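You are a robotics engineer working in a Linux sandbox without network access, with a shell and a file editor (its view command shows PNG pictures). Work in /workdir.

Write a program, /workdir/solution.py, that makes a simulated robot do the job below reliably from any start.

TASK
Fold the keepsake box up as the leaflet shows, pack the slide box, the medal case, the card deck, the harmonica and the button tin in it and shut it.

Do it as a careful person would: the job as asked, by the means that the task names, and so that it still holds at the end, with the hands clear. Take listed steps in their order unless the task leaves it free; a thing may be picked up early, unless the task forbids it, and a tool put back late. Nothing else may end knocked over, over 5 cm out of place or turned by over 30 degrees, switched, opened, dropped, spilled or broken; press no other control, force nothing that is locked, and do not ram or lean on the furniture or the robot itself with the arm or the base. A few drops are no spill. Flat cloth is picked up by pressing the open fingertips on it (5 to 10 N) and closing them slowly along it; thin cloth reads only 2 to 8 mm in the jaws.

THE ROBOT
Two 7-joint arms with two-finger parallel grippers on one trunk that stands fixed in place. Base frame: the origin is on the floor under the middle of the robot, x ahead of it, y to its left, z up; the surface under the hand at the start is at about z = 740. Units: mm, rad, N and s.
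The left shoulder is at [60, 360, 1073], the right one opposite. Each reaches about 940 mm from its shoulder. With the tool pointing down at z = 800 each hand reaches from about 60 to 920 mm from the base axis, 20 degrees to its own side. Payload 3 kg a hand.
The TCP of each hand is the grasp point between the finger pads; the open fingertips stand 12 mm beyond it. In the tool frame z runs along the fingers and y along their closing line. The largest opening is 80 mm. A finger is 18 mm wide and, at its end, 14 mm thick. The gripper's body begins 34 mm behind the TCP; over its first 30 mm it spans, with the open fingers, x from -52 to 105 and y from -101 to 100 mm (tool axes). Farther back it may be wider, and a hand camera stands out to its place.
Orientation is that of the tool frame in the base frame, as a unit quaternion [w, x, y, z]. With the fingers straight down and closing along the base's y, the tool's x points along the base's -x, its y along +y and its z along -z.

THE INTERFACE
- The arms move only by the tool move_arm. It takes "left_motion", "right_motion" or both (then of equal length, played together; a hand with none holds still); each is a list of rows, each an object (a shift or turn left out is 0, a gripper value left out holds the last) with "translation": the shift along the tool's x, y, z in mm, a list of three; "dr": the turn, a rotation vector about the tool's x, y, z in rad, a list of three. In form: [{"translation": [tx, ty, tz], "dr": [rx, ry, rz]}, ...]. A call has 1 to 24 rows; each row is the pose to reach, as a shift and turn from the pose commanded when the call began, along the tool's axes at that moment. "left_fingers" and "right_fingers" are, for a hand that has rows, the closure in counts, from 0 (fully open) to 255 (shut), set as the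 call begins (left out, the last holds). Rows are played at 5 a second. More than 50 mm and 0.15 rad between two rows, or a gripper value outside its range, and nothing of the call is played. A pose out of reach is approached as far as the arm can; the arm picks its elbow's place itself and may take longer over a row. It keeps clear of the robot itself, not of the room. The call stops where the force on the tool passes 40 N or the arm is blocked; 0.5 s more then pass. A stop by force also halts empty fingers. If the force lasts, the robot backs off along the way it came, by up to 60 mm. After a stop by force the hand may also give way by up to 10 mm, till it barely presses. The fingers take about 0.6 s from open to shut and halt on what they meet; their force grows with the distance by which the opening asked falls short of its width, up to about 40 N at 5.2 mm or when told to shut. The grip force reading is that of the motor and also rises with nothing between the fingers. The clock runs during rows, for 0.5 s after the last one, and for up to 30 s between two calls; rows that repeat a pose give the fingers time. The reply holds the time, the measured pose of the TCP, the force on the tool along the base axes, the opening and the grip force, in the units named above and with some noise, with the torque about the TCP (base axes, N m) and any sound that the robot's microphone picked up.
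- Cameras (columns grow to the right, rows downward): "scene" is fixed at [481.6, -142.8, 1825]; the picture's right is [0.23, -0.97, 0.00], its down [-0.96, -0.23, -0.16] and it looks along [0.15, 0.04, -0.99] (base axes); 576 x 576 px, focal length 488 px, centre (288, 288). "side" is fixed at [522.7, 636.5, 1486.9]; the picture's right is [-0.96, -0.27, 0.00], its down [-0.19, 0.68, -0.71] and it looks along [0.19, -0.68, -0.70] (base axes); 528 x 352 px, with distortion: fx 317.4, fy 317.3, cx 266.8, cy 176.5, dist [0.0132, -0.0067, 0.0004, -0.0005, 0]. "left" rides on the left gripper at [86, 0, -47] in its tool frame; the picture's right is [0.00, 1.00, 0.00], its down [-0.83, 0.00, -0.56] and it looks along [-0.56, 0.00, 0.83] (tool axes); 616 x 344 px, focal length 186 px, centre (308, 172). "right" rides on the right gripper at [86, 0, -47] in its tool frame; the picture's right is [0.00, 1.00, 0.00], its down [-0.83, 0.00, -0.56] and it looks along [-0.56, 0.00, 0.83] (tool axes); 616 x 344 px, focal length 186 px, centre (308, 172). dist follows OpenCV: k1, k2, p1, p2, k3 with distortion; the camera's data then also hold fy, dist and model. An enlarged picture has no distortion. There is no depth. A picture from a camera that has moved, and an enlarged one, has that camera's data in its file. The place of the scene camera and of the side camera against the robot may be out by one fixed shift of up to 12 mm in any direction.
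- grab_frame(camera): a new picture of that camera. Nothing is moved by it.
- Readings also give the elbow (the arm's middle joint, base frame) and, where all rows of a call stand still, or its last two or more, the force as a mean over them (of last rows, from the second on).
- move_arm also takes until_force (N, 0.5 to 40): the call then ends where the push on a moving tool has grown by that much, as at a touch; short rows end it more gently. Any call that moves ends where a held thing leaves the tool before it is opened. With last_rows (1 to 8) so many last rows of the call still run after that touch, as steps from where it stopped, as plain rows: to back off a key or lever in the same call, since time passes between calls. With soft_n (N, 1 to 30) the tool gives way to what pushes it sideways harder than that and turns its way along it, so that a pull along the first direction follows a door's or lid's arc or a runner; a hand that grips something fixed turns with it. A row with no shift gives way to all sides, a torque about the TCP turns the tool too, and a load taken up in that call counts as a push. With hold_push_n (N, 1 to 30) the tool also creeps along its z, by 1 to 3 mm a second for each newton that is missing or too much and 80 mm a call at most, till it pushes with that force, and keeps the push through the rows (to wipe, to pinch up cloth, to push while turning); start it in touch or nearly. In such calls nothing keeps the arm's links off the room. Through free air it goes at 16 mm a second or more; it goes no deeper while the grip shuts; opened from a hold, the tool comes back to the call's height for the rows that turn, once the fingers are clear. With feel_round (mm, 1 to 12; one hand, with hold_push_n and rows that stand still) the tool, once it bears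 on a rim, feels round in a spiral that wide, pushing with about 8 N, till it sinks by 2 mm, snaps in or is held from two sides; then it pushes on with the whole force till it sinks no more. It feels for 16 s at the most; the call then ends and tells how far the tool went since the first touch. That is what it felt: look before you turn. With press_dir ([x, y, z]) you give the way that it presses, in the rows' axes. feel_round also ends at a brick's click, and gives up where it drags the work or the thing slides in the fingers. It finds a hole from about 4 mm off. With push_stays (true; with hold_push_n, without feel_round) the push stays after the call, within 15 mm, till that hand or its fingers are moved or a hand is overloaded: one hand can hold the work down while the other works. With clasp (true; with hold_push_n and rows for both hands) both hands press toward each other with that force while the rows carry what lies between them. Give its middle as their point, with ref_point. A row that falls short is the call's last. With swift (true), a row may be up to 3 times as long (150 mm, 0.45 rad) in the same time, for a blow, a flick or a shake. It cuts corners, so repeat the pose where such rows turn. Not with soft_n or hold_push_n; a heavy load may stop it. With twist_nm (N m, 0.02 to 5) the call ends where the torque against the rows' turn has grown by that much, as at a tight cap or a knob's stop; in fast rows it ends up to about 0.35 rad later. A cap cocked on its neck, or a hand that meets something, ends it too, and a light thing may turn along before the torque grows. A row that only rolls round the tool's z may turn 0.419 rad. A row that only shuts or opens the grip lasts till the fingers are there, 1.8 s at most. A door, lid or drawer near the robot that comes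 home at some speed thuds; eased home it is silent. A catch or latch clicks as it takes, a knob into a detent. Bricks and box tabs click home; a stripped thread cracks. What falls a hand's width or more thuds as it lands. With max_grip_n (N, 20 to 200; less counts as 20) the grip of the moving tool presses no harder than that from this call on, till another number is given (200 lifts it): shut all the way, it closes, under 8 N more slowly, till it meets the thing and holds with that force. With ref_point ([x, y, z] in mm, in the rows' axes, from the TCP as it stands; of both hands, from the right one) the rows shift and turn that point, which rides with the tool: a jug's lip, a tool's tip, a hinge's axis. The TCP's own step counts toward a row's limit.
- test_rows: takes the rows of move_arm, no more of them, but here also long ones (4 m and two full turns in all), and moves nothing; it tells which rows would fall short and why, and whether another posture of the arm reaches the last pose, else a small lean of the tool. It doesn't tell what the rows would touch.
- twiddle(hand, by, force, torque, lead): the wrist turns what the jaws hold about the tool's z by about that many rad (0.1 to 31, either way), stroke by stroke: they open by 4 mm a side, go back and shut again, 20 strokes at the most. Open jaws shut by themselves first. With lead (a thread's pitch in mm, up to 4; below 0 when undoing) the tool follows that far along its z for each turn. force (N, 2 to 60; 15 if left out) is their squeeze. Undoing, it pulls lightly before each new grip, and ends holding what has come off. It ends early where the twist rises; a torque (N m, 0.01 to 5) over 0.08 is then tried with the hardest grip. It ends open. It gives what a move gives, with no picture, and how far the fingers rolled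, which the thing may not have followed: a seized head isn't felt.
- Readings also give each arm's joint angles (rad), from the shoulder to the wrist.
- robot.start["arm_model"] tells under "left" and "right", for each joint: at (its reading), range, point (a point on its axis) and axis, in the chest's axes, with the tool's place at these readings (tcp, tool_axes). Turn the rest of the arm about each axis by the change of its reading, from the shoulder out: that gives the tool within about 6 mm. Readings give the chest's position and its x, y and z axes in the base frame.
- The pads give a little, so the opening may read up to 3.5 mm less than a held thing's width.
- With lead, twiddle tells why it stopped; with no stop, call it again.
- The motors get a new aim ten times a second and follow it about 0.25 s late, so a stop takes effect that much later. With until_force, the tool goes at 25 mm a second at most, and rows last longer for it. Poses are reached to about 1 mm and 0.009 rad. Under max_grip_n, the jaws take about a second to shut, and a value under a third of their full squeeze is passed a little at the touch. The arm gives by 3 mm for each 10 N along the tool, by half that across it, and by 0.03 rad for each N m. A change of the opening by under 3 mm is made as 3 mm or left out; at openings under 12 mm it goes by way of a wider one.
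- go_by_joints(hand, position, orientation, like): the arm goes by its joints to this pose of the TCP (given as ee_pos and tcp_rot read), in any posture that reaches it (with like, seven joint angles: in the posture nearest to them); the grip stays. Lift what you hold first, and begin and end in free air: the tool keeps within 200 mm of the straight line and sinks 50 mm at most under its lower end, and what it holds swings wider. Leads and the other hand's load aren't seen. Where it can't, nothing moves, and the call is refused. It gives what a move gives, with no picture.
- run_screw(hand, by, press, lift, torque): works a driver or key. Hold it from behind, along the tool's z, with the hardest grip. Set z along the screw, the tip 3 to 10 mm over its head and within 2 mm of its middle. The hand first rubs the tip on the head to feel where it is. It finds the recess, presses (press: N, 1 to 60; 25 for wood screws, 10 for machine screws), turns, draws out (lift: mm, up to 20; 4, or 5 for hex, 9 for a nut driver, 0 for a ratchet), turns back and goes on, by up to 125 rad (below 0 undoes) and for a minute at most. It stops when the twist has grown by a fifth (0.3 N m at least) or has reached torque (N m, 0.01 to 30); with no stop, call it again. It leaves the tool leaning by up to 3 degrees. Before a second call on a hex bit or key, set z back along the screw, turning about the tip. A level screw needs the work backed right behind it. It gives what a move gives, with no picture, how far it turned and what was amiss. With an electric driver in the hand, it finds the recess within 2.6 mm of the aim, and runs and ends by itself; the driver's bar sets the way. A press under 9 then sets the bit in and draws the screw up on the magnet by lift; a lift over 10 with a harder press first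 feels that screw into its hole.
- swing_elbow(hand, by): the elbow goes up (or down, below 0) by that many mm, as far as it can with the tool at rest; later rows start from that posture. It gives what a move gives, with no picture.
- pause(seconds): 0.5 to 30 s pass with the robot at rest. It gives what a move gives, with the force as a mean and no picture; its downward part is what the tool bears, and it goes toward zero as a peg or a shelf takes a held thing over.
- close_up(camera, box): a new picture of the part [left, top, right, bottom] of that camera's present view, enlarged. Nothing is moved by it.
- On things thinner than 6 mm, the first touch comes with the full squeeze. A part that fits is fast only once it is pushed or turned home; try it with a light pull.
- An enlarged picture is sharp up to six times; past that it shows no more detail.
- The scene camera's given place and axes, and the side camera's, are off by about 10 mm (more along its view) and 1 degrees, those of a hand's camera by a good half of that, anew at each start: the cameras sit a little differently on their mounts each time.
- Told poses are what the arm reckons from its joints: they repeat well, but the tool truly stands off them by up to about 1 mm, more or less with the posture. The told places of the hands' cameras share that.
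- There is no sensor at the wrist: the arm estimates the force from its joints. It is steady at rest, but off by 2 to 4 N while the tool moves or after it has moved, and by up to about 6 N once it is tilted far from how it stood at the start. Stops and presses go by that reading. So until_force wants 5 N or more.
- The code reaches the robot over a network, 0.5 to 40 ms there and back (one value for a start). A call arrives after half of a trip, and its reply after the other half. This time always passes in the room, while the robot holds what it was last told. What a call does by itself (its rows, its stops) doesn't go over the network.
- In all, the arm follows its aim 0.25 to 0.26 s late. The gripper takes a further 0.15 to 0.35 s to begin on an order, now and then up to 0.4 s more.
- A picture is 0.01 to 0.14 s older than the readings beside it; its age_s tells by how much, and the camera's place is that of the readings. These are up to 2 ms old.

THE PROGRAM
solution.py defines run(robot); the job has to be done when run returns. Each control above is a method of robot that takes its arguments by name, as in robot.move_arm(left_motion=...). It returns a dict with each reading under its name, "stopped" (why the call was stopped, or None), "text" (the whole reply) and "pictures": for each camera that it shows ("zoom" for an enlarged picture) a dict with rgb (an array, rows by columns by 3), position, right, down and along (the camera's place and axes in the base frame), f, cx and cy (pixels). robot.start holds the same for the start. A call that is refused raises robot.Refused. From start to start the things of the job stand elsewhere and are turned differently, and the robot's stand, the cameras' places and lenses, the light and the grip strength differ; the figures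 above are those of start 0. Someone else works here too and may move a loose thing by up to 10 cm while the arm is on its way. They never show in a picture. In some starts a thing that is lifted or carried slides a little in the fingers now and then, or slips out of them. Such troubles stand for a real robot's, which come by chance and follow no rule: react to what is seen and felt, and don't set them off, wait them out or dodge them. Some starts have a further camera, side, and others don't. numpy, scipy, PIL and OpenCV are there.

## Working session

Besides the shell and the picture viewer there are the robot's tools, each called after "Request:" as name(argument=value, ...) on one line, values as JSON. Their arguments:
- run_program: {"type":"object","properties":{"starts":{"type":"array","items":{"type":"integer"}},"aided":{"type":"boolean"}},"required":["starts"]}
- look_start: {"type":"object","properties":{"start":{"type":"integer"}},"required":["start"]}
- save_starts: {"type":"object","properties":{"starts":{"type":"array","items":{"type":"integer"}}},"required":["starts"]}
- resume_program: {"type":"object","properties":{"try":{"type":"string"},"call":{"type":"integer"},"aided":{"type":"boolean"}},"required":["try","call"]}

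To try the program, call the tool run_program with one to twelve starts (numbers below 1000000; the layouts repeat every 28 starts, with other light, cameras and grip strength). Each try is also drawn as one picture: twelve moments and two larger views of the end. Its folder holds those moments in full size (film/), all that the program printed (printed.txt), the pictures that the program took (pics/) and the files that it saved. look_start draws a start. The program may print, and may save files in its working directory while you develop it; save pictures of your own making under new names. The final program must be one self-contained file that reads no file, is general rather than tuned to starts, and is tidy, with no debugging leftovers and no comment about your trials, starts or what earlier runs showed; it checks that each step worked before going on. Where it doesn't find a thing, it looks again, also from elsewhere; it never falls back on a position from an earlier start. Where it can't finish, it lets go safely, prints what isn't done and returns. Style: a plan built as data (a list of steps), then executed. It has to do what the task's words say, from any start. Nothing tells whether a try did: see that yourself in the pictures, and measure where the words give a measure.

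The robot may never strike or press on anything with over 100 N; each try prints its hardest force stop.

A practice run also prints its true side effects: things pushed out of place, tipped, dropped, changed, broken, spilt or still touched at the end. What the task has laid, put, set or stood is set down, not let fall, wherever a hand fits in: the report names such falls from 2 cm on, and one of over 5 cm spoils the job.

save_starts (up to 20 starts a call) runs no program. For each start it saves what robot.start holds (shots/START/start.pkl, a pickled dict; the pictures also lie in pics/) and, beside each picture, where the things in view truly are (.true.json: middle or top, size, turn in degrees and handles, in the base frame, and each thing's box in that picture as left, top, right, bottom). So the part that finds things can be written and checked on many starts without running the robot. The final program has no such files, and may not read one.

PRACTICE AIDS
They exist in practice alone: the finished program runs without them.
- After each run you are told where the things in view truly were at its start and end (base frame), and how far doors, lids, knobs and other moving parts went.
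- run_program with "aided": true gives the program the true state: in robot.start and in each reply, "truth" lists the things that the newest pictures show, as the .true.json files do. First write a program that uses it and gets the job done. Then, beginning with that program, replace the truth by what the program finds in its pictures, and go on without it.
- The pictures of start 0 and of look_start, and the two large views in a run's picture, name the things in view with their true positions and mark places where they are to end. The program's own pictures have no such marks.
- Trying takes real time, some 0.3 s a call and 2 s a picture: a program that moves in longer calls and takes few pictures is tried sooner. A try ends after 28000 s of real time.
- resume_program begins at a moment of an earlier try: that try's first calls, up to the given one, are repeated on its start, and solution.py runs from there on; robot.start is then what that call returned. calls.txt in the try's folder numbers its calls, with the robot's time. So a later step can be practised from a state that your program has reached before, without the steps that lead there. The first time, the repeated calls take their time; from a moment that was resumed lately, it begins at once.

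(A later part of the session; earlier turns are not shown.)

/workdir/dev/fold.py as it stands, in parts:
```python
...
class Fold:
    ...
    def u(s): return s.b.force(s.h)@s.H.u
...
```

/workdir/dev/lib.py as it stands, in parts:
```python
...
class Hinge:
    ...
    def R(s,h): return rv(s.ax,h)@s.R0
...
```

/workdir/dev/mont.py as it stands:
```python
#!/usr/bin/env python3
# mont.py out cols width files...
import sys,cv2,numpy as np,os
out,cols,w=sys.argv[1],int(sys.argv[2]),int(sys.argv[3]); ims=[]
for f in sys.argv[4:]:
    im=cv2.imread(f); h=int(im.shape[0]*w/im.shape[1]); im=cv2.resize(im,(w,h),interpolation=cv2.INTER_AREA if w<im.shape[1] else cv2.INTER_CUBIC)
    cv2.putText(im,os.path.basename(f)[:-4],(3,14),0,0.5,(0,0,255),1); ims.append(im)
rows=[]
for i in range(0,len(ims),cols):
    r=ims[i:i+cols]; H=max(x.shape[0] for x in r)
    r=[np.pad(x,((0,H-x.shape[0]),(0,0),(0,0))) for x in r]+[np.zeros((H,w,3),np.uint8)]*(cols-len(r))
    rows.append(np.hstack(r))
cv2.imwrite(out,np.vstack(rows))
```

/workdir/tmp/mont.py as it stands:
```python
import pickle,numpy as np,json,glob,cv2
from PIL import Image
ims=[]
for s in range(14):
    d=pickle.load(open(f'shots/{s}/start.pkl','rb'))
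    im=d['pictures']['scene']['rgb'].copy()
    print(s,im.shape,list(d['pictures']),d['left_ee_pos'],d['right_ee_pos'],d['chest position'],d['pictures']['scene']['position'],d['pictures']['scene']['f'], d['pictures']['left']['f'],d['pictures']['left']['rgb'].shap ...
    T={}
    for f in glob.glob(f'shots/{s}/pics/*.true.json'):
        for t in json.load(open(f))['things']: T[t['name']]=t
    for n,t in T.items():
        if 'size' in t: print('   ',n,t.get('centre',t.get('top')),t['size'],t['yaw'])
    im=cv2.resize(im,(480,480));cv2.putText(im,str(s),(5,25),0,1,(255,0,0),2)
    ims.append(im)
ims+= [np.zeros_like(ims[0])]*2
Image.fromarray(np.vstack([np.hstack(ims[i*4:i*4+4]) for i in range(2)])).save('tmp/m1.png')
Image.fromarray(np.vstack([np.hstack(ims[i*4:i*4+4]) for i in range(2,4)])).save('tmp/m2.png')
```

```bash
cd /workdir; for i in 23 24 25 26 29 30; do echo "=== e$i"; cat dev/e$i.py; done; cat dev/kin.py
```

```text
=== e23
def run(robot):
    b=Bot(robot); b.k=2.5; Climb.verbose=True; Climb.tail=5
    b.go('left',[500,420,950]); b.go('right',[500,-420,950]); b.call('grab_frame',camera='scene')
    for name,cam,h in (('right side',[0,-1,0],'right'),('left side',[0,-1,0],'right'),('right lid wing',[0,1,0],'left'),('left lid wing',[0,1,0],'left')):
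      F=Climb(b,h,name,cam)
      b.move({h:[F.H.pose(45,80,0,110)]},{h:80}); b.call('grab_frame',camera=h);F.locate()
      F.fold(33)
      b.rise(h,[0,0,60],gap=80)
      if name=='left side': b.go('right',[500,-420,950])
=== e24
def run(robot):
    b=Bot(robot); b.k=2.5; h='left'; Climb.tail=4
    b.call('grab_frame',camera='scene')
    F=Climb(b,h,'left lid wing',[0,1,0])
    b.move({h:[F.H.pose(45,80,0,110)]},{h:80}); b.call('grab_frame',camera=h);F.locate()
    F.fold(94); b.rise(h,[0,0,60],gap=80); b.go(h,[500,420,950]); b.call('grab_frame',camera='scene'); print('CALL',b.n)
    B=Box(b); grip_front(b,'right',B); raise_lid(b,h,B); b.call('grab_frame',camera='side'); print('CALL',b.n)
    pose,leg=push_lid(b,h,B,b.A('back wall')+b.A('lid'))
    b.call('grab_frame',camera='side'); print('CALL',b.n)
    b.move({'right':[b.cmd['right']]*3},{'right':35}); b.rise('right',[0,-15,40]); b.go('right',[520,-400,900])
    leg([(90,phi,183,25) for phi in (48,56,64)]); b.call('grab_frame',camera='side'); print('CALL',b.n)
    for phi in (70,75,78,81,84,87,89,90,90.5,91):
        leg([(90,phi,183,25)],6)
        if b.force(h)[2]>15: break
    b.call('grab_frame',camera='side'); b.call('pause',seconds=4)
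    leg([(90,80,183,25)],6);leg([(90,60,183,25)],10); b.call('grab_frame',camera='side')
=== e25
def run(robot):
    b=Bot(robot); h='left'
    b.call('grab_frame',camera='scene'); print('CALL',b.n)
    B=Box(b); grip_front(b,'right',B); raise_lid(b,h,B,50); b.call('grab_frame',camera='side'); print('CALL',b.n)
    pose,leg=push_lid(b,h,B,9)
    b.move({'right':[b.cmd['right']]*3},{'right':35}); b.rise('right',[0,0,25]); b.move({'right':[tuck(b,'right',B,-170,110,30),tuck(b,'right',B,-135,73)]},{'right':0})
    b.call('grab_frame',camera='right'); print('CALL',b.n)
    leg([(90,phi,179,25) for phi in (22,32,40,48,56,64)]); leg([(90,phi,179,25) for phi in (70,74)]); b.call('grab_frame',camera='right'); print('CALL',b.n)
    for y in (-105,-98,-92):
        b.move({'right':[tuck(b,'right',B,y,73)]},step=6); print(y,lid_state(b),ang(b)[:16])
    leg([(90,phi,179,25) for phi in (77,80,82)],4); b.call('grab_frame',camera='right'); print('CALL',b.n)
    b.move({'right':[tuck(b,'right',B,-125,73)]},step=10); print(lid_state(b))
    for phi in (85,87,89,90,90.5,91,91.5):
        leg([(90,phi,179,25)],6)
        if b.force(h)[2]>20: break
    b.call('grab_frame',camera='side'); b.call('pause',seconds=4)
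    leg([(90,86,179,25)],6);leg([(90,60,179,25)],10); b.call('grab_frame',camera='side')
=== e26
def run(robot):
    b=Bot(robot); h='left'
    b.call('grab_frame',camera='scene'); print('CALL',b.n)
    B=Box(b); raise_lid(b,h,B,55); b.call('grab_frame',camera='side'); print('CALL',b.n,ang(b)); B=Box(b)
    b.rise(h,[0,30,40])
    pose,leg=push_lid(b,h,B,10); print(ang(b)); b.call('grab_frame',camera='side'); print('CALL',b.n)
    leg([(90,phi,179,25) for phi in (22,32,40,48,56,64)]); leg([(90,phi,179,25) for phi in (70,74)]); b.call('grab_frame',camera='side'); print('CALL',b.n,ang(b))
    for phi in (77,80,83,85,87,89,90,90.5,91,91.5):
        leg([(90,phi,179,25)],6)
        if b.force(h)[2]>15: break
    b.call('grab_frame',camera='side'); b.call('pause',seconds=4); print('CALL',b.n,ang(b))
    leg([(90,86,179,25)],6);leg([(90,60,179,25)],10); b.call('grab_frame',camera='side'); print(ang(b))
=== e29
def run(robot):
    b=Bot(robot); h='left'
    b.call('grab_frame',camera='scene'); B=Box(b)
    def fl(f,up=0): return B.P(0,*(np.array([360.5,1.5])+(30+up)*E2(f))),B.R@rv([1,0,0],f-90)@DOWN
    b.move({h:[fl(95,70)]},{h:40}); b.call('grab_frame',camera='side'); b.move({h:[fl(95)]}); b.move({h:[fl(95)]*6},{h:0},max_grip_n=20)
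    def fl2(f,th=20): 
        return B.P(0,*(np.array([106.5,1.5])+254*E2(th)+30*E2(th+f))),B.R@rv([1,0,0],th+f-90)@DOWN
    b.move({h:[fl2(95,t) for t in (7,14,20,30)]},step=12)
    for f in (75,55,35,15):
        b.move({h:[fl2(f,30)]},step=5); print(f,lid_state(b),b.force(h))
    b.call('pause',seconds=5)
    b.move({h:[fl2(f,30) for f in (35,55,65)]},step=5); b.move({h:[fl2(65,t) for t in (42,55)]},step=12); b.call('pause',seconds=4); b.move({h:[fl2(65,t) for t in (42,30,18)]},step=12)
    b.move({h:[b.cmd[h]]*4},{h:60}); b.rise(h,[0,10,70]); b.rise(h,[0,40,30]); b.call('grab_frame',camera='side'); print('CALL',b.n,ang(b)); B=Box(b)
    pose,leg=push_lid(b,h,B,12)
    leg([(90,phi,179,25) for phi in (22,32,40,48,56,64,70)]); b.call('pause',seconds=4); leg([(90,phi,179,25) for phi in (60,50,40,30)]); b.rise(h,[0,100,60]); b.call('grab_frame',camera='side'); print('CALL',b.n,ang(b))
    B=Box(b); backstop(b,h,B); b.call('grab_frame',camera='side'); print('CALL',b.n,ang(b))
    tuck_flap(b,'right',B,b.A('lid')); print('CALL',b.n)
    h='right'; R=B.O(0); b.move({h:[(B.P(0,-70,120),R)]},{h:0})
    for z in (80,70,64,59,56,54,52.5,51):
        b.move({h:[(B.P(0,-70,z+11.7),R)]},step=6); print(z,np.round(b.force(h)).astype(int),lid_state(b))
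        if b.force(h)[2]>12: break
    b.call('pause',seconds=4); b.rise(h,[0,-100,150]); print(ang(b)); b.rise('left',[0,60,0]); b.rise('left',[0,100,150]); b.call('grab_frame',camera='side'); print(ang(b)); b.call('pause',seconds=20); b.call('grab_frame',camera='scene'); print(ang(b))
=== e30
def run(robot):
    b=Bot(robot)
    b.call('grab_frame',camera='side'); print('CALL',b.n,ang(b))
    shut_lid(b,Box(b),13.5,57)
import numpy as np,pickle
from scipy.spatial.transform import Rotation as Rot
np.set_printoptions(precision=2,suppress=True,linewidth=160)
def rz(a): return Rot.from_euler('z',a,degrees=True).as_matrix()
def rv(axis,a):
    axis=np.array(axis,float); return Rot.from_rotvec(axis/np.linalg.norm(axis)*np.radians(a)).as_matrix()
DOWN=np.diag([-1.,1.,-1.])
M=pickle.load(open('/workdir/shots/0/start.pkl','rb'))['arm_model']
def rod(a,t):
    K=np.array([[0,-a[2],a[1]],[a[2],0,-a[0]],[-a[1],a[0],0]]); return np.eye(3)+np.sin(t)*K+(1-np.cos(t))*K@K
class Arm:
    def __init__(s,h):
        m=M[h]; s.q0=np.array(m['at']); s.lim=np.array(m['range']); s.pt=np.array(m['point'])+[0,0,1073]; s.ax=np.array(m['axis']); s.ax/=np.linalg.norm(s.ax,axis=1)[:,None]
        s.tcp=np.array(m['tcp'])+[0,0,1073]; s.T=np.array(m['tool_axes']).T; s.h=h
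    def fk(s,q):
        R=np.eye(3);t=np.zeros(3);P=[];A=[]
        for i in range(7):
            P.append(R@s.pt[i]+t);A.append(R@s.ax[i])
            Ri=rod(s.ax[i],q[i]-s.q0[i]); t=t+R@(s.pt[i]-Ri@s.pt[i]); R=R@Ri
        return R@s.tcp+t,R@s.T,np.array(P),np.array(A)
    def ik(s,p,R,q,it=60,null=0.15):
        q=np.array(q,float); mid=s.lim.mean(1); half=(s.lim[:,1]-s.lim[:,0])/2
        for k in range(it):
            t,T,P,A=s.fk(q)
            e=np.r_[(p-t)/300,Rot.from_matrix(R@T.T).as_rotvec()]
            J=np.vstack([np.cross(A,t-P).T/300,A.T])
            Ji=J.T@np.linalg.inv(J@J.T+1e-3*np.eye(6))
            g=-((q-mid)/half)**5*(null if k<it-12 else 0)*3
            dq=Ji@e+(np.eye(7)-Ji@J)@g
            dq*=min(1,0.4/max(abs(dq).max(),1e-9))
            q=np.clip(q+dq,s.lim[:,0],s.lim[:,1])
        t,T,P,A=s.fk(q)
        err=np.linalg.norm(p-t)+300*Rot.from_matrix(R@T.T).magnitude()
        return q,err,np.minimum(q-s.lim[:,0],s.lim[:,1]-q)
    def spheres(s,q):
        t,T,P,A=s.fk(q); S=[]
        def cap(a,b,r):
            for u in np.linspace(0,1,max(2,int(np.linalg.norm(b-a)/30))): S.append(np.r_[a+(b-a)*u,r])
        cap(P[1],P[2],65);cap(P[3]-A[3]*50,P[3]+A[3]*50,65)
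        e=P[4]-A[4]*np.sign(A[4]@(P[4]-P[3]))*384
        cap(e,P[4],62); cap(P[5]-A[5]*70,P[5]+A[5]*70,55)
        cap(t-T[:,2]*260,t-T[:,2]*130,52)
        for z in (-55,-75): cap(t+T@[0,-75,z],t+T@[0,75,z],30)
        cap(t+T@[90,0,-50],t+T@[20,0,-95],20);cap(t+T@[-38,0,-55],t+T@[-38,0,-85],18)
        return np.array(S)
ARM={h:Arm(h) for h in ('left','right')}
def clearance(ql,qr):
    a=ARM['left'].spheres(ql);b=ARM['right'].spheres(qr)
    D=np.linalg.norm(a[:,None,:3]-b[None,:,:3],axis=2)-a[:,None,3]-b[None,:,3]
    i,j=np.unravel_index(D.argmin(),D.shape); return D.min(),a[i,:3],b[j,:3]
if __name__=='__main__':
    for h,q,p in (('left',[0.634, 0.73, 0.12, 1.51, -0.103, 0.906, 0.979],[591.4, -115.5, 875.8]),('right',[-0.159, 1.326, 0.935, 0.766, -0.929, 1.346, 0.248],[839.1, -197.5, 856.7])):
        print(ARM[h].fk(q)[0],p)
    print(clearance([0.634, 0.73, 0.12, 1.51, -0.103, 0.906, 0.979],[-0.159, 1.326, 0.935, 0.766, -0.929, 1.346, 0.248]))
    A=ARM['right']
    # min joint margin (deg) for right arm, tilt about y (outward +) and tilt about x (lean to the right +)
    for y in (-250,-100,50):
      for x in (470,620,780):
        print('pos',x,y)
        for tx in (0,25,45):
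            row=[]
            for ty in (-60,-45,-30,-15,0,15,30,45,60):
                R=rv([1,0,0],tx)@rv([0,1,0],-ty)@DOWN
                q,e,m=A.ik(np.array([x,y,760.]),R,A.q0)
                row.append('  x ' if e>3 else f'{np.degrees(m[:6].min()):3.0f}{"abcdefg"[m[:6].argmin()]}')
            print('  lean',tx,' '.join(row))
```

View /workdir/start0/pics/000_scene.png

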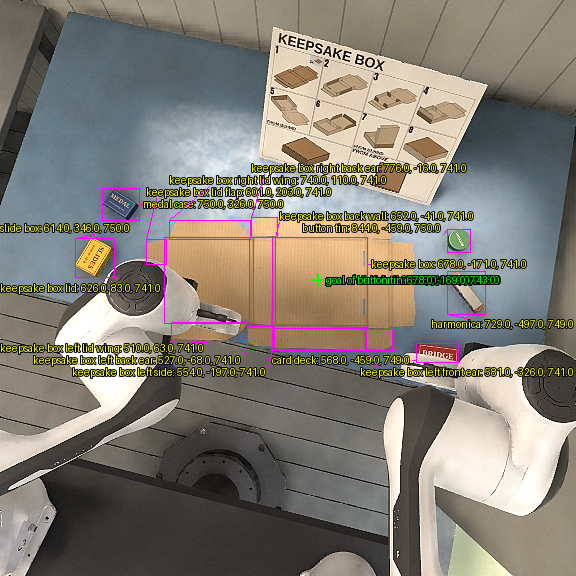

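```bash
cd /workdir; ls shots/0 shots/0/pics; cat shots/0/pics/000_left.json; echo; head -c 1500 shots/0/pics/000_left.true.json; python3 dev/mont.py tmp/m.png 4 400 $(for i in 0 1 2 3 4 5 6 7 8 9 10 11 12 13 28 29 30 31 32 33 34 35 36 37 38 39 40 41; do echo shots/$i/pics/000_left.png; done)
```

```text
shots/0:
pics
start.pkl

shots/0/pics:
000_left.json
000_left.png
000_left.true.json
000_right.json
000_right.png
000_right.true.json
000_scene.json
000_scene.png
000_scene.true.json
000_side.json
000_side.png
000_side.true.json
{"position": [433.5, 47.0, 1040.8], "right": [-0.0003, 1.0, -0.0009], "down": [0.8272, 0.0009, 0.5618], "along": [0.5618, -0.0005, -0.8272], "f": 186.4, "cx": 308.0, "cy": 172.0, "age_s": 0.043}
{"time_s": 0.0, "things": [{"name": "keepsake box", "centre": [678.0, -171.0, 741.0], "size": [203.0, 213.0, 3.0], "yaw": 12.0, "tilt": 0, "foot_top_z": [740.0, 743.0], "box": [124, 134, 268, 228]}, {"name": "slide box", "centre": [614.0, 346.0, 750.0], "size": [75.0, 54.0, 21.0], "yaw": 165.0, "tilt": 0, "foot_top_z": [740.0, 761.0], "box": [440, 139, 499, 184]}, {"name": "keepsake box inside", "top": [678.0, -169.0, 743.0], "size": [176.0, 176.0], "yaw": 12.0}, {"name": "medal case", "centre": [750.0, 326.0, 750.0], "size": [70.0, 44.0, 20.0], "yaw": -110.0, "tilt": 0, "foot_top_z": [740.0, 760.0], "box": [410, 201, 452, 227]}, {"name": "card deck", "centre": [568.0, -459.0, 749.0], "size": [88.0, 56.0, 18.0], "yaw": -84.0, "tilt": 0, "foot_top_z": [740.0, 758.0], "box": [0, 125, 58, 162]}, {"name": "harmonica", "centre": [729.0, -497.0, 749.0], "size": [100.0, 27.0, 19.0], "yaw": 48.0, "tilt": 0, "foot_top_z": [740.0, 759.0], "box": [33, 195, 93, 225]}, {"name": "button tin", "centre": [844.0, -459.0, 750.0], "size": [50.0, 50.0, 20.0], "yaw": 35.0, "tilt":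 0, "foot_top_z": [740.0, 760.0], "box": [97, 233, 125, 252]}, {"name": "keepsake box left lid wing", "centre": [510.0, 63.0, 741.0], "handles": [[493.0, 71.0, 741.0]], "moves": "turns", "axis": [-0.2, 0.98, 0.0], "pivot": [531.0, 63.0, 741.0], "now": 0.0, "shut_open": [90.0, 0.0], "box": [260, 79, 374, 131]}, {"name": "keepsake box lid", "centre": [626.0, 83.0, 741.0], "moves": "turns", "axis": [0.98, 0.2, 0.0], "pivot"
```

View /workdir/tmp/m.png

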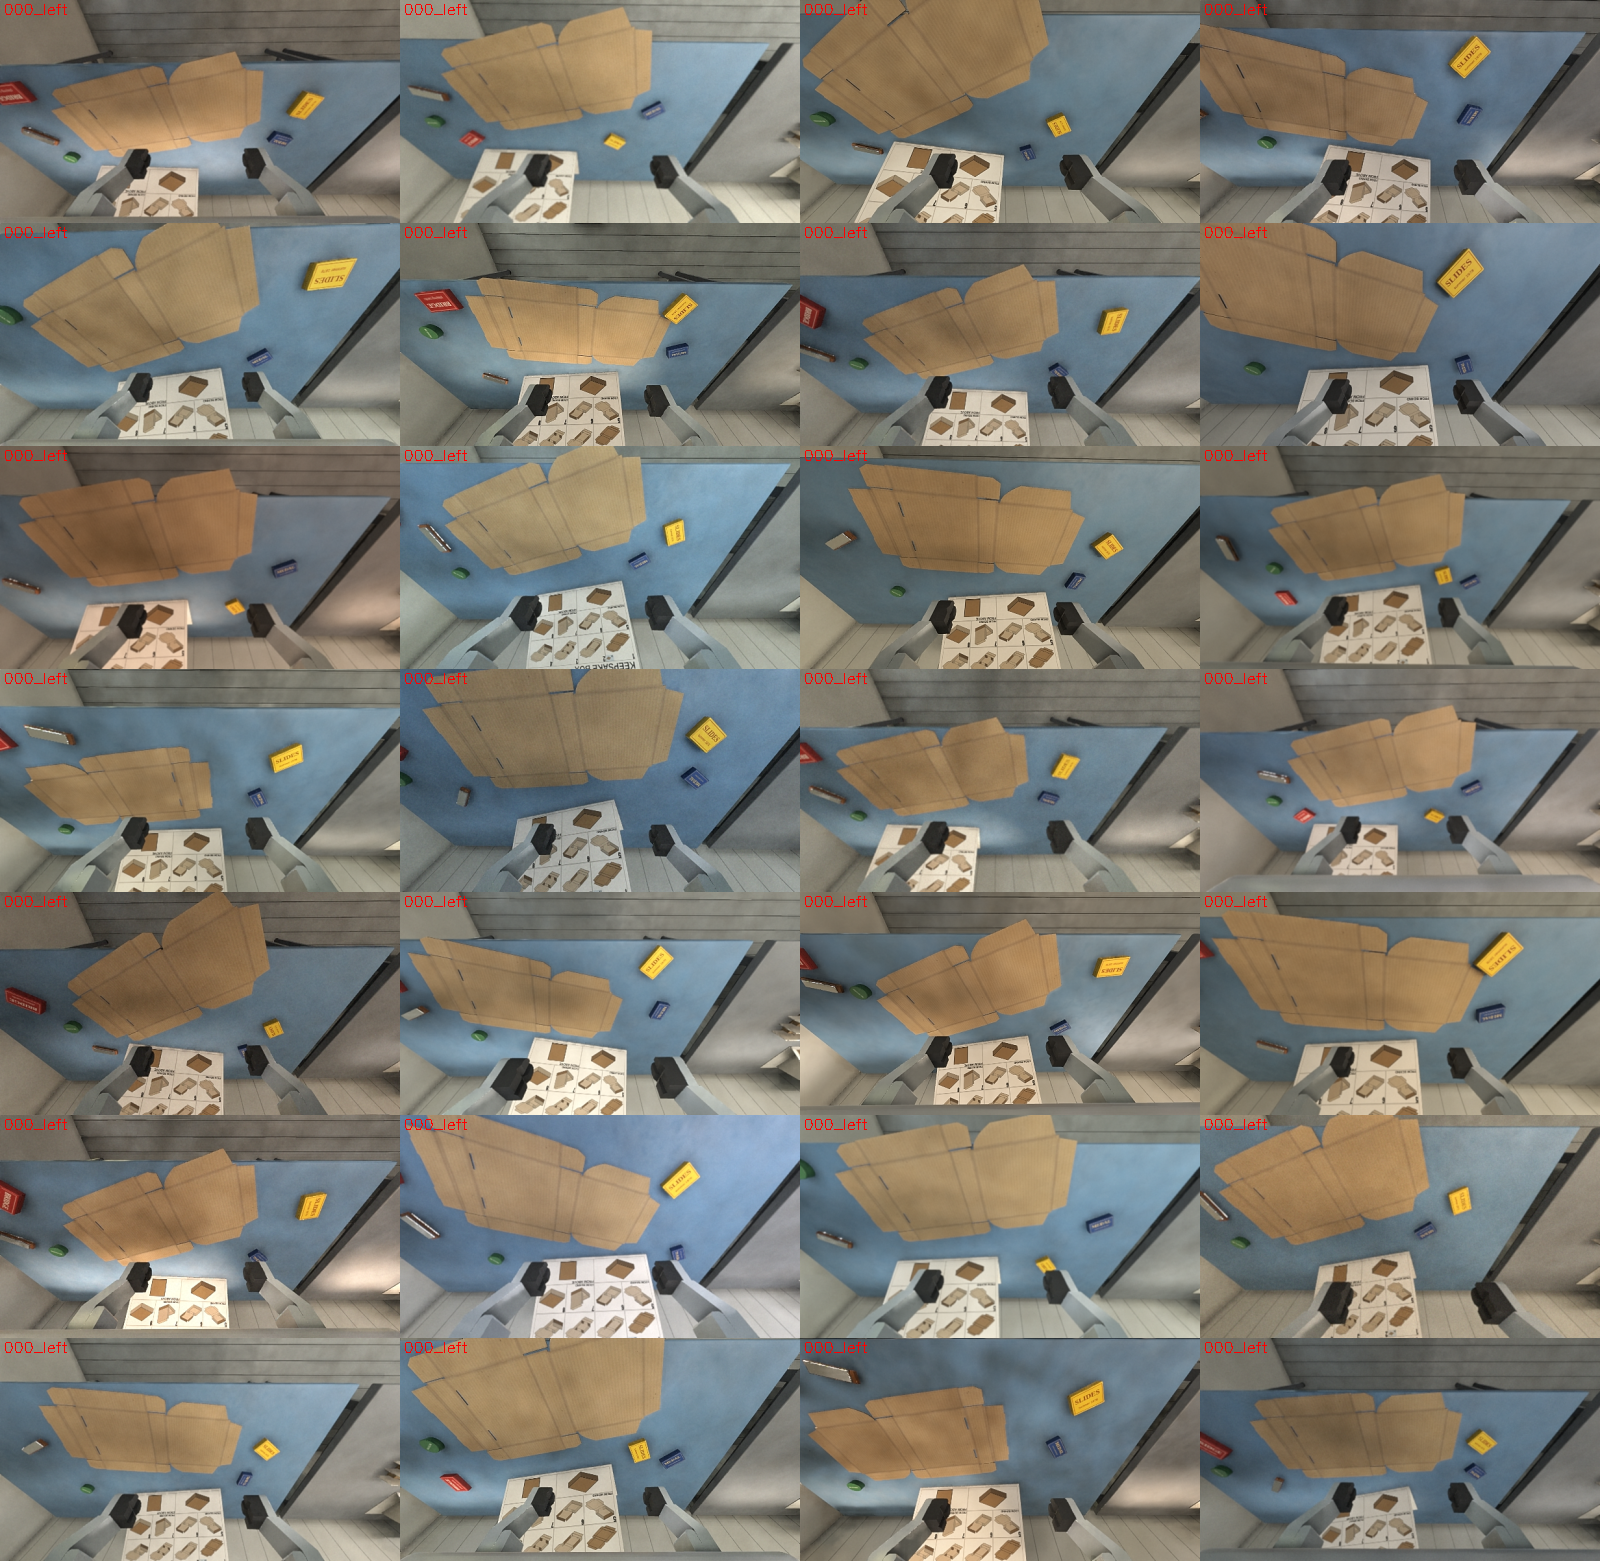

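```bash
cd /workdir; ls runs/079_start10 runs/079_start10/pics | head -20; head -c 600 runs/079_start10/calls.txt; for r in 046 049 051 052 053; do echo "== $r"; cut -c1-420 runs/${r}_start10/printed.txt | head -24; done
```

```text
runs/079_start10:
calls.txt
film
film.png
pics
printed.txt
solution.py

runs/079_start10/pics:
1172_side.json
1172_side.png
1174_side.json
1174_side.png
1186_side.json
1186_side.png
1200_side.json
1200_side.png
1203_scene.json
1203_scene.png
1 2.0 s move_arm
2 2.0 s grab_frame
3 4.9 s move_arm
4 4.9 s grab_frame
5 5.8 s move_arm
6 6.9 s move_arm
7 8.7 s move_arm
8 10.2 s move_arm
9 11.5 s move_arm
10 12.8 s move_arm
11 14.2 s move_arm
12 15.3 s move_arm
13 16.4 s move_arm
14 18.4 s move_arm
15 19.3 s move_arm
16 20.7 s move_arm
17 22.2 s move_arm
18 24.1 s move_arm
19 25.8 s move_arm
20 27.5 s move_arm
21 28.9 s move_arm
22 30.2 s move_arm
23 31.5 s move_arm
24 32.6 s move_arm
25 33.7 s move_arm
26 39.9 s move_arm
27 41.8 s move_arm
28 44.3 s pause
29 46.5 s move_arm
30 47.4 s move_arm
31 48.8 s move_arm
32 49.9 s move_arm
33 51.0== 046
  [short] right [ 3.8 -0.5  8.2] ['left_still pressing with:25']
  [short] right [ 3.5 -0.3 10.2] ['left_still pressing with:25']
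  [stop] stopped in row 2 (right hand): the force on the tool passed its limit at 45 N (the readings are from after the
  [short] right [ 3.2  0.1 15.4] []
  [short] right [ -4.   -0.6 -21.2] []
right side ['137:135 5,-1', '142:136 5,2', '147:138 7,4', '152:141 9,6', '157:143 10,9', '162:146 11,21', '167:149 11,24', '172:146 1,7', '177:150 -3,34'] 162.0 rest 95.2 635 -34 741 -2 0 | Rside=95 Rfrontear=-40 Rbackear=-40 Lbackear=-7
  [short] right [0.5 0.7 9. ] []
  [stop] stopped in row 2 (right hand): the force on the tool passed its limit at 45 N (the readings are from after the
  [short] right [ 4.9  1.4 14.2] []
  [short] right [ -5.2  -1.7 -16.7] []
left side ['137:135 1,1', '142:138 1,3', '147:141 4,6', '152:144 5,11', '157:146 6,13', '162:148 8,17', '167:149 6,20', '172:148 1,8', '177:152 -2,34'] 161.8 rest 95.7 634 -34 742 -1 0 | Lside=96 Lbackear=-41 Lfrontear=-41 Rbackear=-40
#39 snap [634.0, -34.0, 742.0] -1.0 0 {'left side': 95.7, 'left back ear': -41.4, 'left front ear': -41.1, 'right back ear': -40.4}
== 049
right back ear 1/95:1 20/95:2 44/95:1 90/92:3 135/91:2 150/89:3 rest 87/88:2 [637.0, -16.0, 742.0] 0.0
left back ear -2/96:2 16/96:1 41/96:5 92/92:2 137/92:2 154/90:1 rest 89/89:1 [637.0, -16.0, 742.0] 0.0
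right front ear 5/88:2 22/88:4 45/88:2 90/90:1 134/88:1 144/88:1 rest 83/87:1 [636.0, -16.0, 742.0] -1.0
left front ear 1/89:1 19/89:1 45/89:1 92/91:1 137/90:2 147/90:2 rest 85/89:2 [636.0, -16.0, 742.0] -1.0
CALL 59
  [stop] 69 stopped in row 3 (right hand): the force on the tool passed its limit at 43 N (the readings are from after the
Traceback (most recent call last):
  File "solution.py", line 312, in run
    front1(b,'right',B); print('CALL',b.n)
    ~~~~~~^^^^^^^^^^^^^
  File "solution.py", line 264, in front1
    b.move({h:[pose(*w)]},step=6); log.append(f'{w[1]}:{fr(b)} F{b.force(h)[1]:.0f},{b.force(h)[2]:.0f} t{b.truth["keepsake box"]["tilt"]}')
    ~~~~~~^^^^^^^^^^^^^^^^^^^^^^^
  File "solution.py", line 59, in move
    if s.strict: raise Fail()
                 ^^^^^^^^^^^^
<run_path>.Fail
== 051
inner wall s:a26 g68.0/1 u0 z16 |7:a37 g63.2/1 u0 z18 |12:a48 g58.6/1 u-1 z16 |16:a57 g53.7/0 u-1 z18 |20:a68 g49.1/1 u-4 z18 |23:a78 g44.6/1 u-2 z21 |26:a88 g39.7/0 u-3 z21 |28:a96 g35.9/0 u-4 z21 |30:a104 g31.9/0 u-3 z23 |c:a111 g27.3/1 u-4 z21 |c:a118 g22.4/0 u-3 z22 |c:a126 g19.7/5 u-6 z20 |c:a138 g16.2/4 u-4 z23
  rest 75.39999999999999 [635.0, -2.0, 742.0]
0/4+72
['6.5:0/2+65 F1,-2', '8.5:0/2+65 F0,-1', '13:1/2+66 F0,-2', '22:4/4+81 F0,-2', '35:3/6+94 F-0,-1', '50:3/7+102 F-0,-0', '62:3/7+102 F0,0', '74:1/3+72 F1,-1', '84:1/3+72 F2,-1'] rest -0/1+54 [635.0, -9.0, 741.0]
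CALL 43
(50, 45) -0/1+57 [ 2  0 -1] g52.4/0 [-9.0, 741.0] s89,87 e84,82 []
(70, 46) -0/1+57 [ 1  0 -2] g52.4/0 [-9.0, 741.0] s89,87 e84,82 []
(86, 48) -0/1+57 [1 3 0] g52.4/0 [-9.0, 741.0] s89,87 e84,82 []
(88, 62) -0/1+57 [-1  2  0] g52.4/0 [-9.0, 741.0] s89,87 e84,82 []
(89, 76) -0/1+57 [-1  1  0] g34.6/0 [-9.0, 741.0] s89,87 e84,82 []
(89, 90) -0/1+58 [-1  1  0] g37.5/0 [-9.0, 741.0] s89,87 e84,82 []
(89, 105) -0/1+58 [0 1 0] g34.6/0 [-9.0, 741.0] s89,87 e84,82 []
(89, 120) -0/1+58 [ 1  1 -1] g31.6/0 [-9.0, 741.0] s89,87 e84,82 []
(90, 135) -0/1+58 [1 0 0] g28.6/0 [-9.0, 741.0] s89,87 e84,82 []
(90, 150) -0/1+58 [0 0 0] g24.6/0 [-9.0, 741.0] s89,87 e84,82 []
(90, 162) -0/1+58 [ 1  0 -1] g19.4/0 [-9.0, 741.0] s89,87 e84,82 []
(90, 172) -0/1+58 [ 1  1 -1] g14.6/0 [-9.0, 741.0] s89,87 e84,82 []
(90, 180) -0/1+58 [ 1  1 -1] g8.9/0 [-9.0, 741.0] s89,87 e84,82 []
-0/1+58 0.0 nts allow a turn about the tool's z of: [0.873, -4.538]
chest position: [-0.6, -0.1, 1072.9]
chest axes: [[1.0, 0.0, 0.0006], [0.0, 1.0, 0.0], [-0.0006, 0.0, 1.0]]
stops so far: 4, the hardest at 45 N
#63 snap [636.0, -9.0, 741.0] 0.0 0 {'wall top': 0.9, 'left front ear': 84.2, 'right front ear': 82.2, 'inner wall': 58.0, 'left back ear': 88.4, 'right back ear': 86.2, 'left side': 88.9}
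== 052
0/2+65
['g3.0 0/2+65', '10:10/2+59 F-1,-4', '25:21/2+54 F-4,-3', '45:43/2+40 F-2,-4', '65:64/1+29 F-3,-3', '80:79/1+20 F-2,-4', '88:87/0+15 F-3,-4'] rest 48/2+35 [636.0, -9.0, 741.0]
CALL 15
(50, 45) 51/2+45 [ 2  0 -2] g51.8/0 [-9.0, 741.0] s88,86 e86,84 []
(70, 46) 65/4+53 [ 1 -1 -1] g51.8/0 [-9.0, 741.0] s88,86 e87,84 []
(86, 48) 74/5+63 [0 1 0] g51.8/0 [-9.0, 741.0] s88,86 e88,84 []
(88, 62) 75/7+76 [1 1 0] g51.8/0 [-9.0, 741.0] s88,86 e88,84 []
(89, 76) 90/6+70 [ 0 -2  2] g35.4/1 [-9.0, 741.0] s88,86 e90,84 []
(89, 90) 90/8+81 [2 0 3] g38.6/1 [-9.0, 741.0] s88,86 e90,84 []
(89, 105) 90/9+98 [2 0 1] g34.8/2 [-8.0, 741.0] s88,86 e90,84 []
(89, 120) 90/10+108 [-2 -4  5] g30.0/5 [-8.0, 741.0] s88,86 e90,84 []
(90, 135) 90/11+119 [ 1 -2  5] g29.2/2 [-8.0, 741.0] s88,86 e90,84 []
  [stop] 30 stopped in row 2 (right hand): the held thing left the tool; the commanded pose is now the measured one
Traceback (most recent call last):
  File "solution.py", line 344, in run
    front2(b,h,B); snap(b,'right')
    ~~~~~~^^^^^^^
  File "solution.py", line 306, in front2
    r=b.move({h:[q]},{h:g},step=5,astep=0.06)
  File "solution.py", line 59, in move
== 053
48/nan+35
(50, 45) 50/2+45 [ 2  0 -1] g51.8/0 [-9.0, 741.0] s88,86 e86,84 []
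(70, 46) 64/4+53 [ 1  0 -2] g51.8/0 [-9.0, 741.0] s88,86 e87,84 []
(86, 48) 73/5+63 [0 2 0] g51.8/0 [-9.0, 741.0] s88,86 e88,84 []
(88, 62) 74/7+77 [0 1 0] g51.8/0 [-9.0, 741.0] s88,86 e88,84 []
(89, 76) 90/6+70 [ 0 -1  2] g35.1/1 [-9.0, 741.0] s88,86 e90,84 []
(89, 90) 90/8+80 [2 1 3] g38.3/1 [-9.0, 741.0] s88,86 e90,84 []
(89, 105) 90/9+94 [0 0 2] g35.6/0 [-9.0, 741.0] s88,86 e90,84 []
(89, 120) 90/11+105 [0 0 3] g31.9/0 [-9.0, 741.0] s88,86 e90,84 []
(90, 135) 90/11+117 [0 0 4] g29.4/2 [-9.0, 741.0] s88,86 e90,84 []
(90, 143) 90/14+130 [ 2 -2  4] g21.9/11 [-9.0, 741.0] s88,86 e90,84 []
  [stop] 17 stopped in row 1 (right hand): the held thing left the tool; the commanded pose is now the measured one
(90, 150) 90/16+131 [0 2 2] g24.6/2 [-9.0, 741.0] s88,87 e90,84 []
(90, 156) 90/17+132 [3 5 3] g23.0/4 [-9.0, 741.0] s88,87 e90,84 []
(90, 162) 90/22+132 [2 7 1] g20.8/10 [-9.0, 741.0] s88,88 e90,84 []
(90, 168) 90/32+129 [2 6 5] g17.8/6 [-9.0, 741.0] s88,88 e90,84 []
(90, 174) 90/44+125 [2 5 3] g14.0/4 [-9.0, 741.0] s89,88 e90,84 []
(90, 180) 90/50+124 [1 5 4] g11.3/9 [-9.0, 741.0] s89,88 e90,84 []
91/57+122 8.9 ['left_mean force[-1.69, -0.11, 27.53]', 'right_mean force[-0.13, 2.71, 2.63]']
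#25 snap [636.0, -9.0, 741.0] 0.0 0 {'inner wall': 121.9, 'front wall': 90.6, 'wall top': 57.1, 'left front ear': 90.0, 'left back ear': 88.4, 'right back ear': 86.2, 'left side': 88.9, 'right side': 88.5}
89/44+117
```

```bash
cd /workdir; python3 - <<'E'
import json,pickle,numpy as np
for s in range(14):
    T={}
    for c in ('scene','left','right'):
        for t in json.load(open(f'shots/{s}/pics/000_{c}.true.json'))['things']: T[t['name']]=t
    st=pickle.load(open(f'shots/{s}/start.pkl','rb'))
    f=lambda n:(f"{T[n]['centre'][0]:.0f},{T[n]['centre'][1]:.0f},{T[n]['yaw']:.0f}" if n in T else '-')
    print(s,' | '.join(f(n) for n in ('keepsake box','slide box','medal case','card deck','harmonica','button tin')),np.round(st['left_ee_pos']),np.round(st['right_ee_pos']),st['pictures']['left']['f'],st['pictures']['right']['f'])
print(st.keys()); print(st['pictures']['left'].keys())
E
```

```text
0 678,-171,12 | 614,346,165 | 750,326,-110 | 568,-459,-84 | 729,-497,48 | 844,-459,35 [519.  47. 994.] [ 512. -409. 1075.] 186.4 186.4
1 689,-36,12 | 917,278,58 | 760,401,126 | 915,-325,-56 | 703,-341,74 | 820,-409,87 [ 610.  216. 1059.] [ 268. -587. 1090.] 186.4 186.4
2 610,-154,26 | 736,324,-146 | 879,244,-155 | 602,-518,-129 | 862,-377,-111 | 717,-435,-92 [ 560.  142. 1012.] [ 516. -354.  978.] 186.4 186.4
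3 671,14,-13 | 556,502,146 | 727,562,-13 | 598,-293,-10 | 734,-314,112 | 853,-152,-177 [ 584.  340. 1020.] [ 520. -134.  994.] 186.4 186.4
4 668,-31,21 | 533,497,-84 | 787,420,131 | 508,-417,-95 | 592,-393,-106 | 616,-288,-158 [575. 222. 986.] [ 482. -208. 1068.] 186.4 186.4
5 604,-97,-6 | 520,317,-32 | 684,371,-71 | 502,-373,-84 | 858,-383,59 | 606,-476,-9 [ 478.   82. 1041.] [ 460. -252.  985.] 186.4 186.4
6 662,-60,18 | 568,487,12 | 788,392,-133 | 542,-384,-47 | 697,-488,52 | 748,-371,-124 [ 488.  161. 1019.] [ 474. -262. 1015.] 186.4 186.4
7 644,-73,-16 | 607,364,142 | 882,461,-152 | 563,-369,-25 | 747,-418,15 | 903,-253,36 [652. 244. 986.] [ 531. -271.  995.] 186.4 186.4
8 633,-10,8 | 917,392,-144 | 715,524,117 | 579,-421,144 | 792,-394,56 | 554,-308,148 [ 548.  239. 1016.] [ 452. -248.  976.] 186.4 186.4
9 686,-140,17 | 682,366,25 | 798,274,-54 | 608,-513,-35 | 704,-427,4 | 855,-440,39 [ 605.  118. 1078.] [ 457. -304. 1039.] 186.4 186.4
10 622,-43,-4 | 656,464,52 | 811,419,-10 | 537,-503,-175 | 652,-360,114 | 883,-291,-138 [ 564.  133. 1039.] [ 510. -304. 1005.] 186.4 186.4
11 648,-28,12 | 778,350,24 | 816,471,131 | 936,-364,-176 | 667,-432,163 | 753,-316,-52 [ 539.  169. 1063.] [ 501. -213. 1067.] 186.4 186.4
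12 708,6,-173 | 570,421,119 | 722,385,34 | 524,-358,102 | 511,-193,77 | 907,-398,85 [ 514.  179. 1015.] [ 602. -287. 1023.] 186.4 186.4
13 662,-2,4 | 644,477,56 | 775,505,-126 | 663,-400,33 | 857,-293,-40 | 776,-458,-173 [ 655.  215. 1025.] [ 531. -288. 1042.] 186.4 186.4
dict_keys(['stopped', 'text', 'time_s', 'left_ee_pos', 'left_tcp_rot', 'left_contact_force', 'left_wrist_torque', 'left_finger_gap', 'left_finger_force', 'left_joint angles', 'left_elbow', 'right_ee_pos', 'right_tcp_rot', 'right_contact_force', 'right_wrist_torque', 'right_finger_gap', 'right_finger_force', 'right_joint angles', 'right_elbow', 'chest position', 'chest axes', 'pictures', 'arm_model'])
dict_keys(['position', 'right', 'down', 'along', 'f', 'cx', 'cy', 'age_s', 'rgb'])
```

```bash
cd /workdir; cat > tmp/col.py <<'E'
import json,pickle,numpy as np,cv2
np.set_printoptions(precision=2,suppress=True,linewidth=200)
def rz(a): a=np.radians(a); return np.array([[np.cos(a),-np.sin(a),0],[np.sin(a),np.cos(a),0],[0,0,1]])
def samp(c,P):
    d=P-c['position']; z=d@c['along']; u=c['cx']+c['f']*(d@c['right'])/z; v=c['cy']+c['f']*(d@c['down'])/z
    ok=(z>0)&(u>2)&(u<613)&(v>2)&(v<341); im=cv2.GaussianBlur(c['rgb'].astype(np.float32),(0,0),0.8)+4
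    return im[v[ok].astype(int),u[ok].astype(int)]
def ft(x): l=np.log(x); return np.c_[l[:,0]-l[:,2],l[:,1]-(l[:,0]+l[:,2])/2,x.mean(1)/100]
def grid(x0,x1,y0,y1,z,n=15): X,Y=np.meshgrid(np.linspace(x0,x1,n),np.linspace(y0,y1,n)); return np.c_[X.ravel(),Y.ravel(),X.ravel()*0+z]
out={}
for s in list(range(14))+list(range(28,42)):
    st=pickle.load(open(f'shots/{s}/start.pkl','rb')); T={}
    for c in ('scene','left','right'):
        for t in json.load(open(f'shots/{s}/pics/000_{c}.true.json'))['things']: T[t['name']]=t
    for h in ('left','right'):
        c={k:np.array(v) for k,v in st['pictures'][h].items()}; t=T['keepsake box']; C=np.array(t['centre']);R=rz(t['yaw'])
        x=samp(c,C+grid(-85,85,-190,340,1)@R.T); 
        if len(x)>60: out.setdefault('card',[]).append(np.percentile(ft(x),[5,50,95],axis=0))
        x=samp(c,C+np.r_[grid(0,90,-245,-235,0,8),grid(0,90,420,430,0,8),grid(170,180,-150,330,0,8)]@R.T)
        if len(x)>60: out.setdefault('table',[]).append(np.percentile(ft(x),[20,50,80],axis=0))
        x=samp(c,grid(200,400,-300,300,740))
        if len(x)>40: out.setdefault('floor',[]).append(np.percentile(ft(x),[5,50,95],axis=0))
        for n in ('slide box','medal case','card deck','harmonica','button tin'):
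            if n not in T: continue
            t=T[n]; a,b,hh=np.array(t['size'])*[.33,.28,.5]; x=samp(c,np.array(t['centre'])+grid(-a,a,-b,b,hh,8)@rz(t['yaw']).T)
            if len(x)>60: out.setdefault(n,[]).append(np.percentile(ft(x),[20,50,80],axis=0))
for n,v in out.items():
    v=np.array(v); print(n,len(v))
    for j,nm in enumerate(('R/B','G','lum')): print('   ',nm,'median pct5/25/50/75/95',np.percentile(v[:,1,j],[5,25,50,75,95]),'lo-med',np.percentile(v[:,0,j]-v[:,1,j],[10,50]),'hi-med',np.percentile(v[:,2,j]-v[:,1,j],[50,90]))
E
python3 tmp/col.py
```

```text
card 56
    R/B median pct5/25/50/75/95 [0.41 0.49 0.54 0.58 0.63] lo-med [-0.04 -0.03] hi-med [0.03 0.04]
    G median pct5/25/50/75/95 [0.04 0.06 0.07 0.07 0.08] lo-med [-0.01 -0.01] hi-med [0.01 0.01]
    lum median pct5/25/50/75/95 [1.04 1.15 1.21 1.32 1.43] lo-med [-0.2  -0.15] hi-med [0.18 0.28]
table 56
    R/B median pct5/25/50/75/95 [-0.4  -0.31 -0.26 -0.22 -0.17] lo-med [-0.07 -0.02] hi-med [0.03 0.13]
    G median pct5/25/50/75/95 [0.01 0.03 0.04 0.05 0.06] lo-med [-0.01 -0.01] hi-med [0.   0.01]
    lum median pct5/25/50/75/95 [1.   1.08 1.17 1.27 1.44] lo-med [-0.3  -0.11] hi-med [0.14 0.31]
slide box 35
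    R/B median pct5/25/50/75/95 [0.98 1.19 1.32 1.4  1.5 ] lo-med [-0.35 -0.07] hi-med [0.06 0.1 ]
    G median pct5/25/50/75/95 [0.31 0.39 0.42 0.45 0.48] lo-med [-0.09 -0.05] hi-med [0.03 0.05]
    lum median pct5/25/50/75/95 [1.33 1.49 1.59 1.7  1.77] lo-med [-0.2  -0.12] hi-med [0.07 0.11]
medal case 43
    R/B median pct5/25/50/75/95 [-0.47 -0.4  -0.3  -0.25 -0.09] lo-med [-0.18 -0.1 ] hi-med [0.23 0.36]
    G median pct5/25/50/75/95 [-0.08 -0.07 -0.05 -0.05 -0.02] lo-med [-0.03 -0.01] hi-med [0.03 0.05]
    lum median pct5/25/50/75/95 [0.85 0.91 1.01 1.08 1.18] lo-med [-0.22 -0.1 ] hi-med [0.17 0.24]
harmonica 50
    R/B median pct5/25/50/75/95 [-0.05  0.06  0.12  0.18  0.26] lo-med [-0.19 -0.03] hi-med [0.02 0.11]
    G median pct5/25/50/75/95 [0.   0.02 0.04 0.05 0.06] lo-med [-0.02 -0.01] hi-med [0.01 0.01]
    lum median pct5/25/50/75/95 [0.88 1.05 1.21 1.32 1.58] lo-med [-0.2  -0.07] hi-med [0.05 0.26]
button tin 51
    R/B median pct5/25/50/75/95 [-0.12 -0.    0.07  0.1   0.15] lo-med [-0.15 -0.06] hi-med [0.04 0.09]
    G median pct5/25/50/75/95 [0.26 0.32 0.35 0.38 0.42] lo-med [-0.14 -0.07] hi-med [0.04 0.08]
    lum median pct5/25/50/75/95 [0.66 0.76 0.82 0.96 1.15] lo-med [-0.12 -0.06] hi-med [0.14 0.21]
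card deck 34
    R/B median pct5/25/50/75/95 [0.66 0.76 0.85 0.94 1.08] lo-med [-0.46 -0.31] hi-med [0.32 0.44]
    G median pct5/25/50/75/95 [-0.34 -0.31 -0.28 -0.26 -0.23] lo-med [-0.2  -0.13] hi-med [0.14 0.18]
    lum median pct5/25/50/75/95 [0.7  0.88 0.98 1.09 1.45] lo-med [-0.25 -0.17] hi-med [0.26 0.45]
floor 14
    R/B median pct5/25/50/75/95 [0.01 0.07 0.1  0.15 0.18] lo-med [-0.08 -0.06] hi-med [0.02 0.07]
    G median pct5/25/50/75/95 [0.02 0.03 0.03 0.05 0.06] lo-med [-0.02 -0.01] hi-med [0.01 0.02]
    lum median pct5/25/50/75/95 [0.91 0.99 1.08 1.23 1.34] lo-med [-0.47 -0.23] hi-med [0.16 0.25]
```

```bash
cd /workdir; ls runs/070_start10/pics runs/071_start10/pics | grep -E 'left|right' | grep png | tr '\n' ' '; python3 dev/mont.py tmp/m.png 3 616 $(ls runs/070_start10/pics/*_{left,right}.png | sort | tail -12)
```

```text
1019_left.png 1025_left.png 1030_left.png 1034_right.png 1040_right.png 1045_right.png 1049_left.png 1055_left.png 1060_left.png 1064_right.png 1070_right.png 1075_right.png 1079_right.png 1085_right.png 1090_right.png 1118_right.png 1121_right.png 1126_right.png 1102_right.png 1104_right.png 1110_right.png 1115_right.png 1143_right.png 1146_right.png 1151_right.png 
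```

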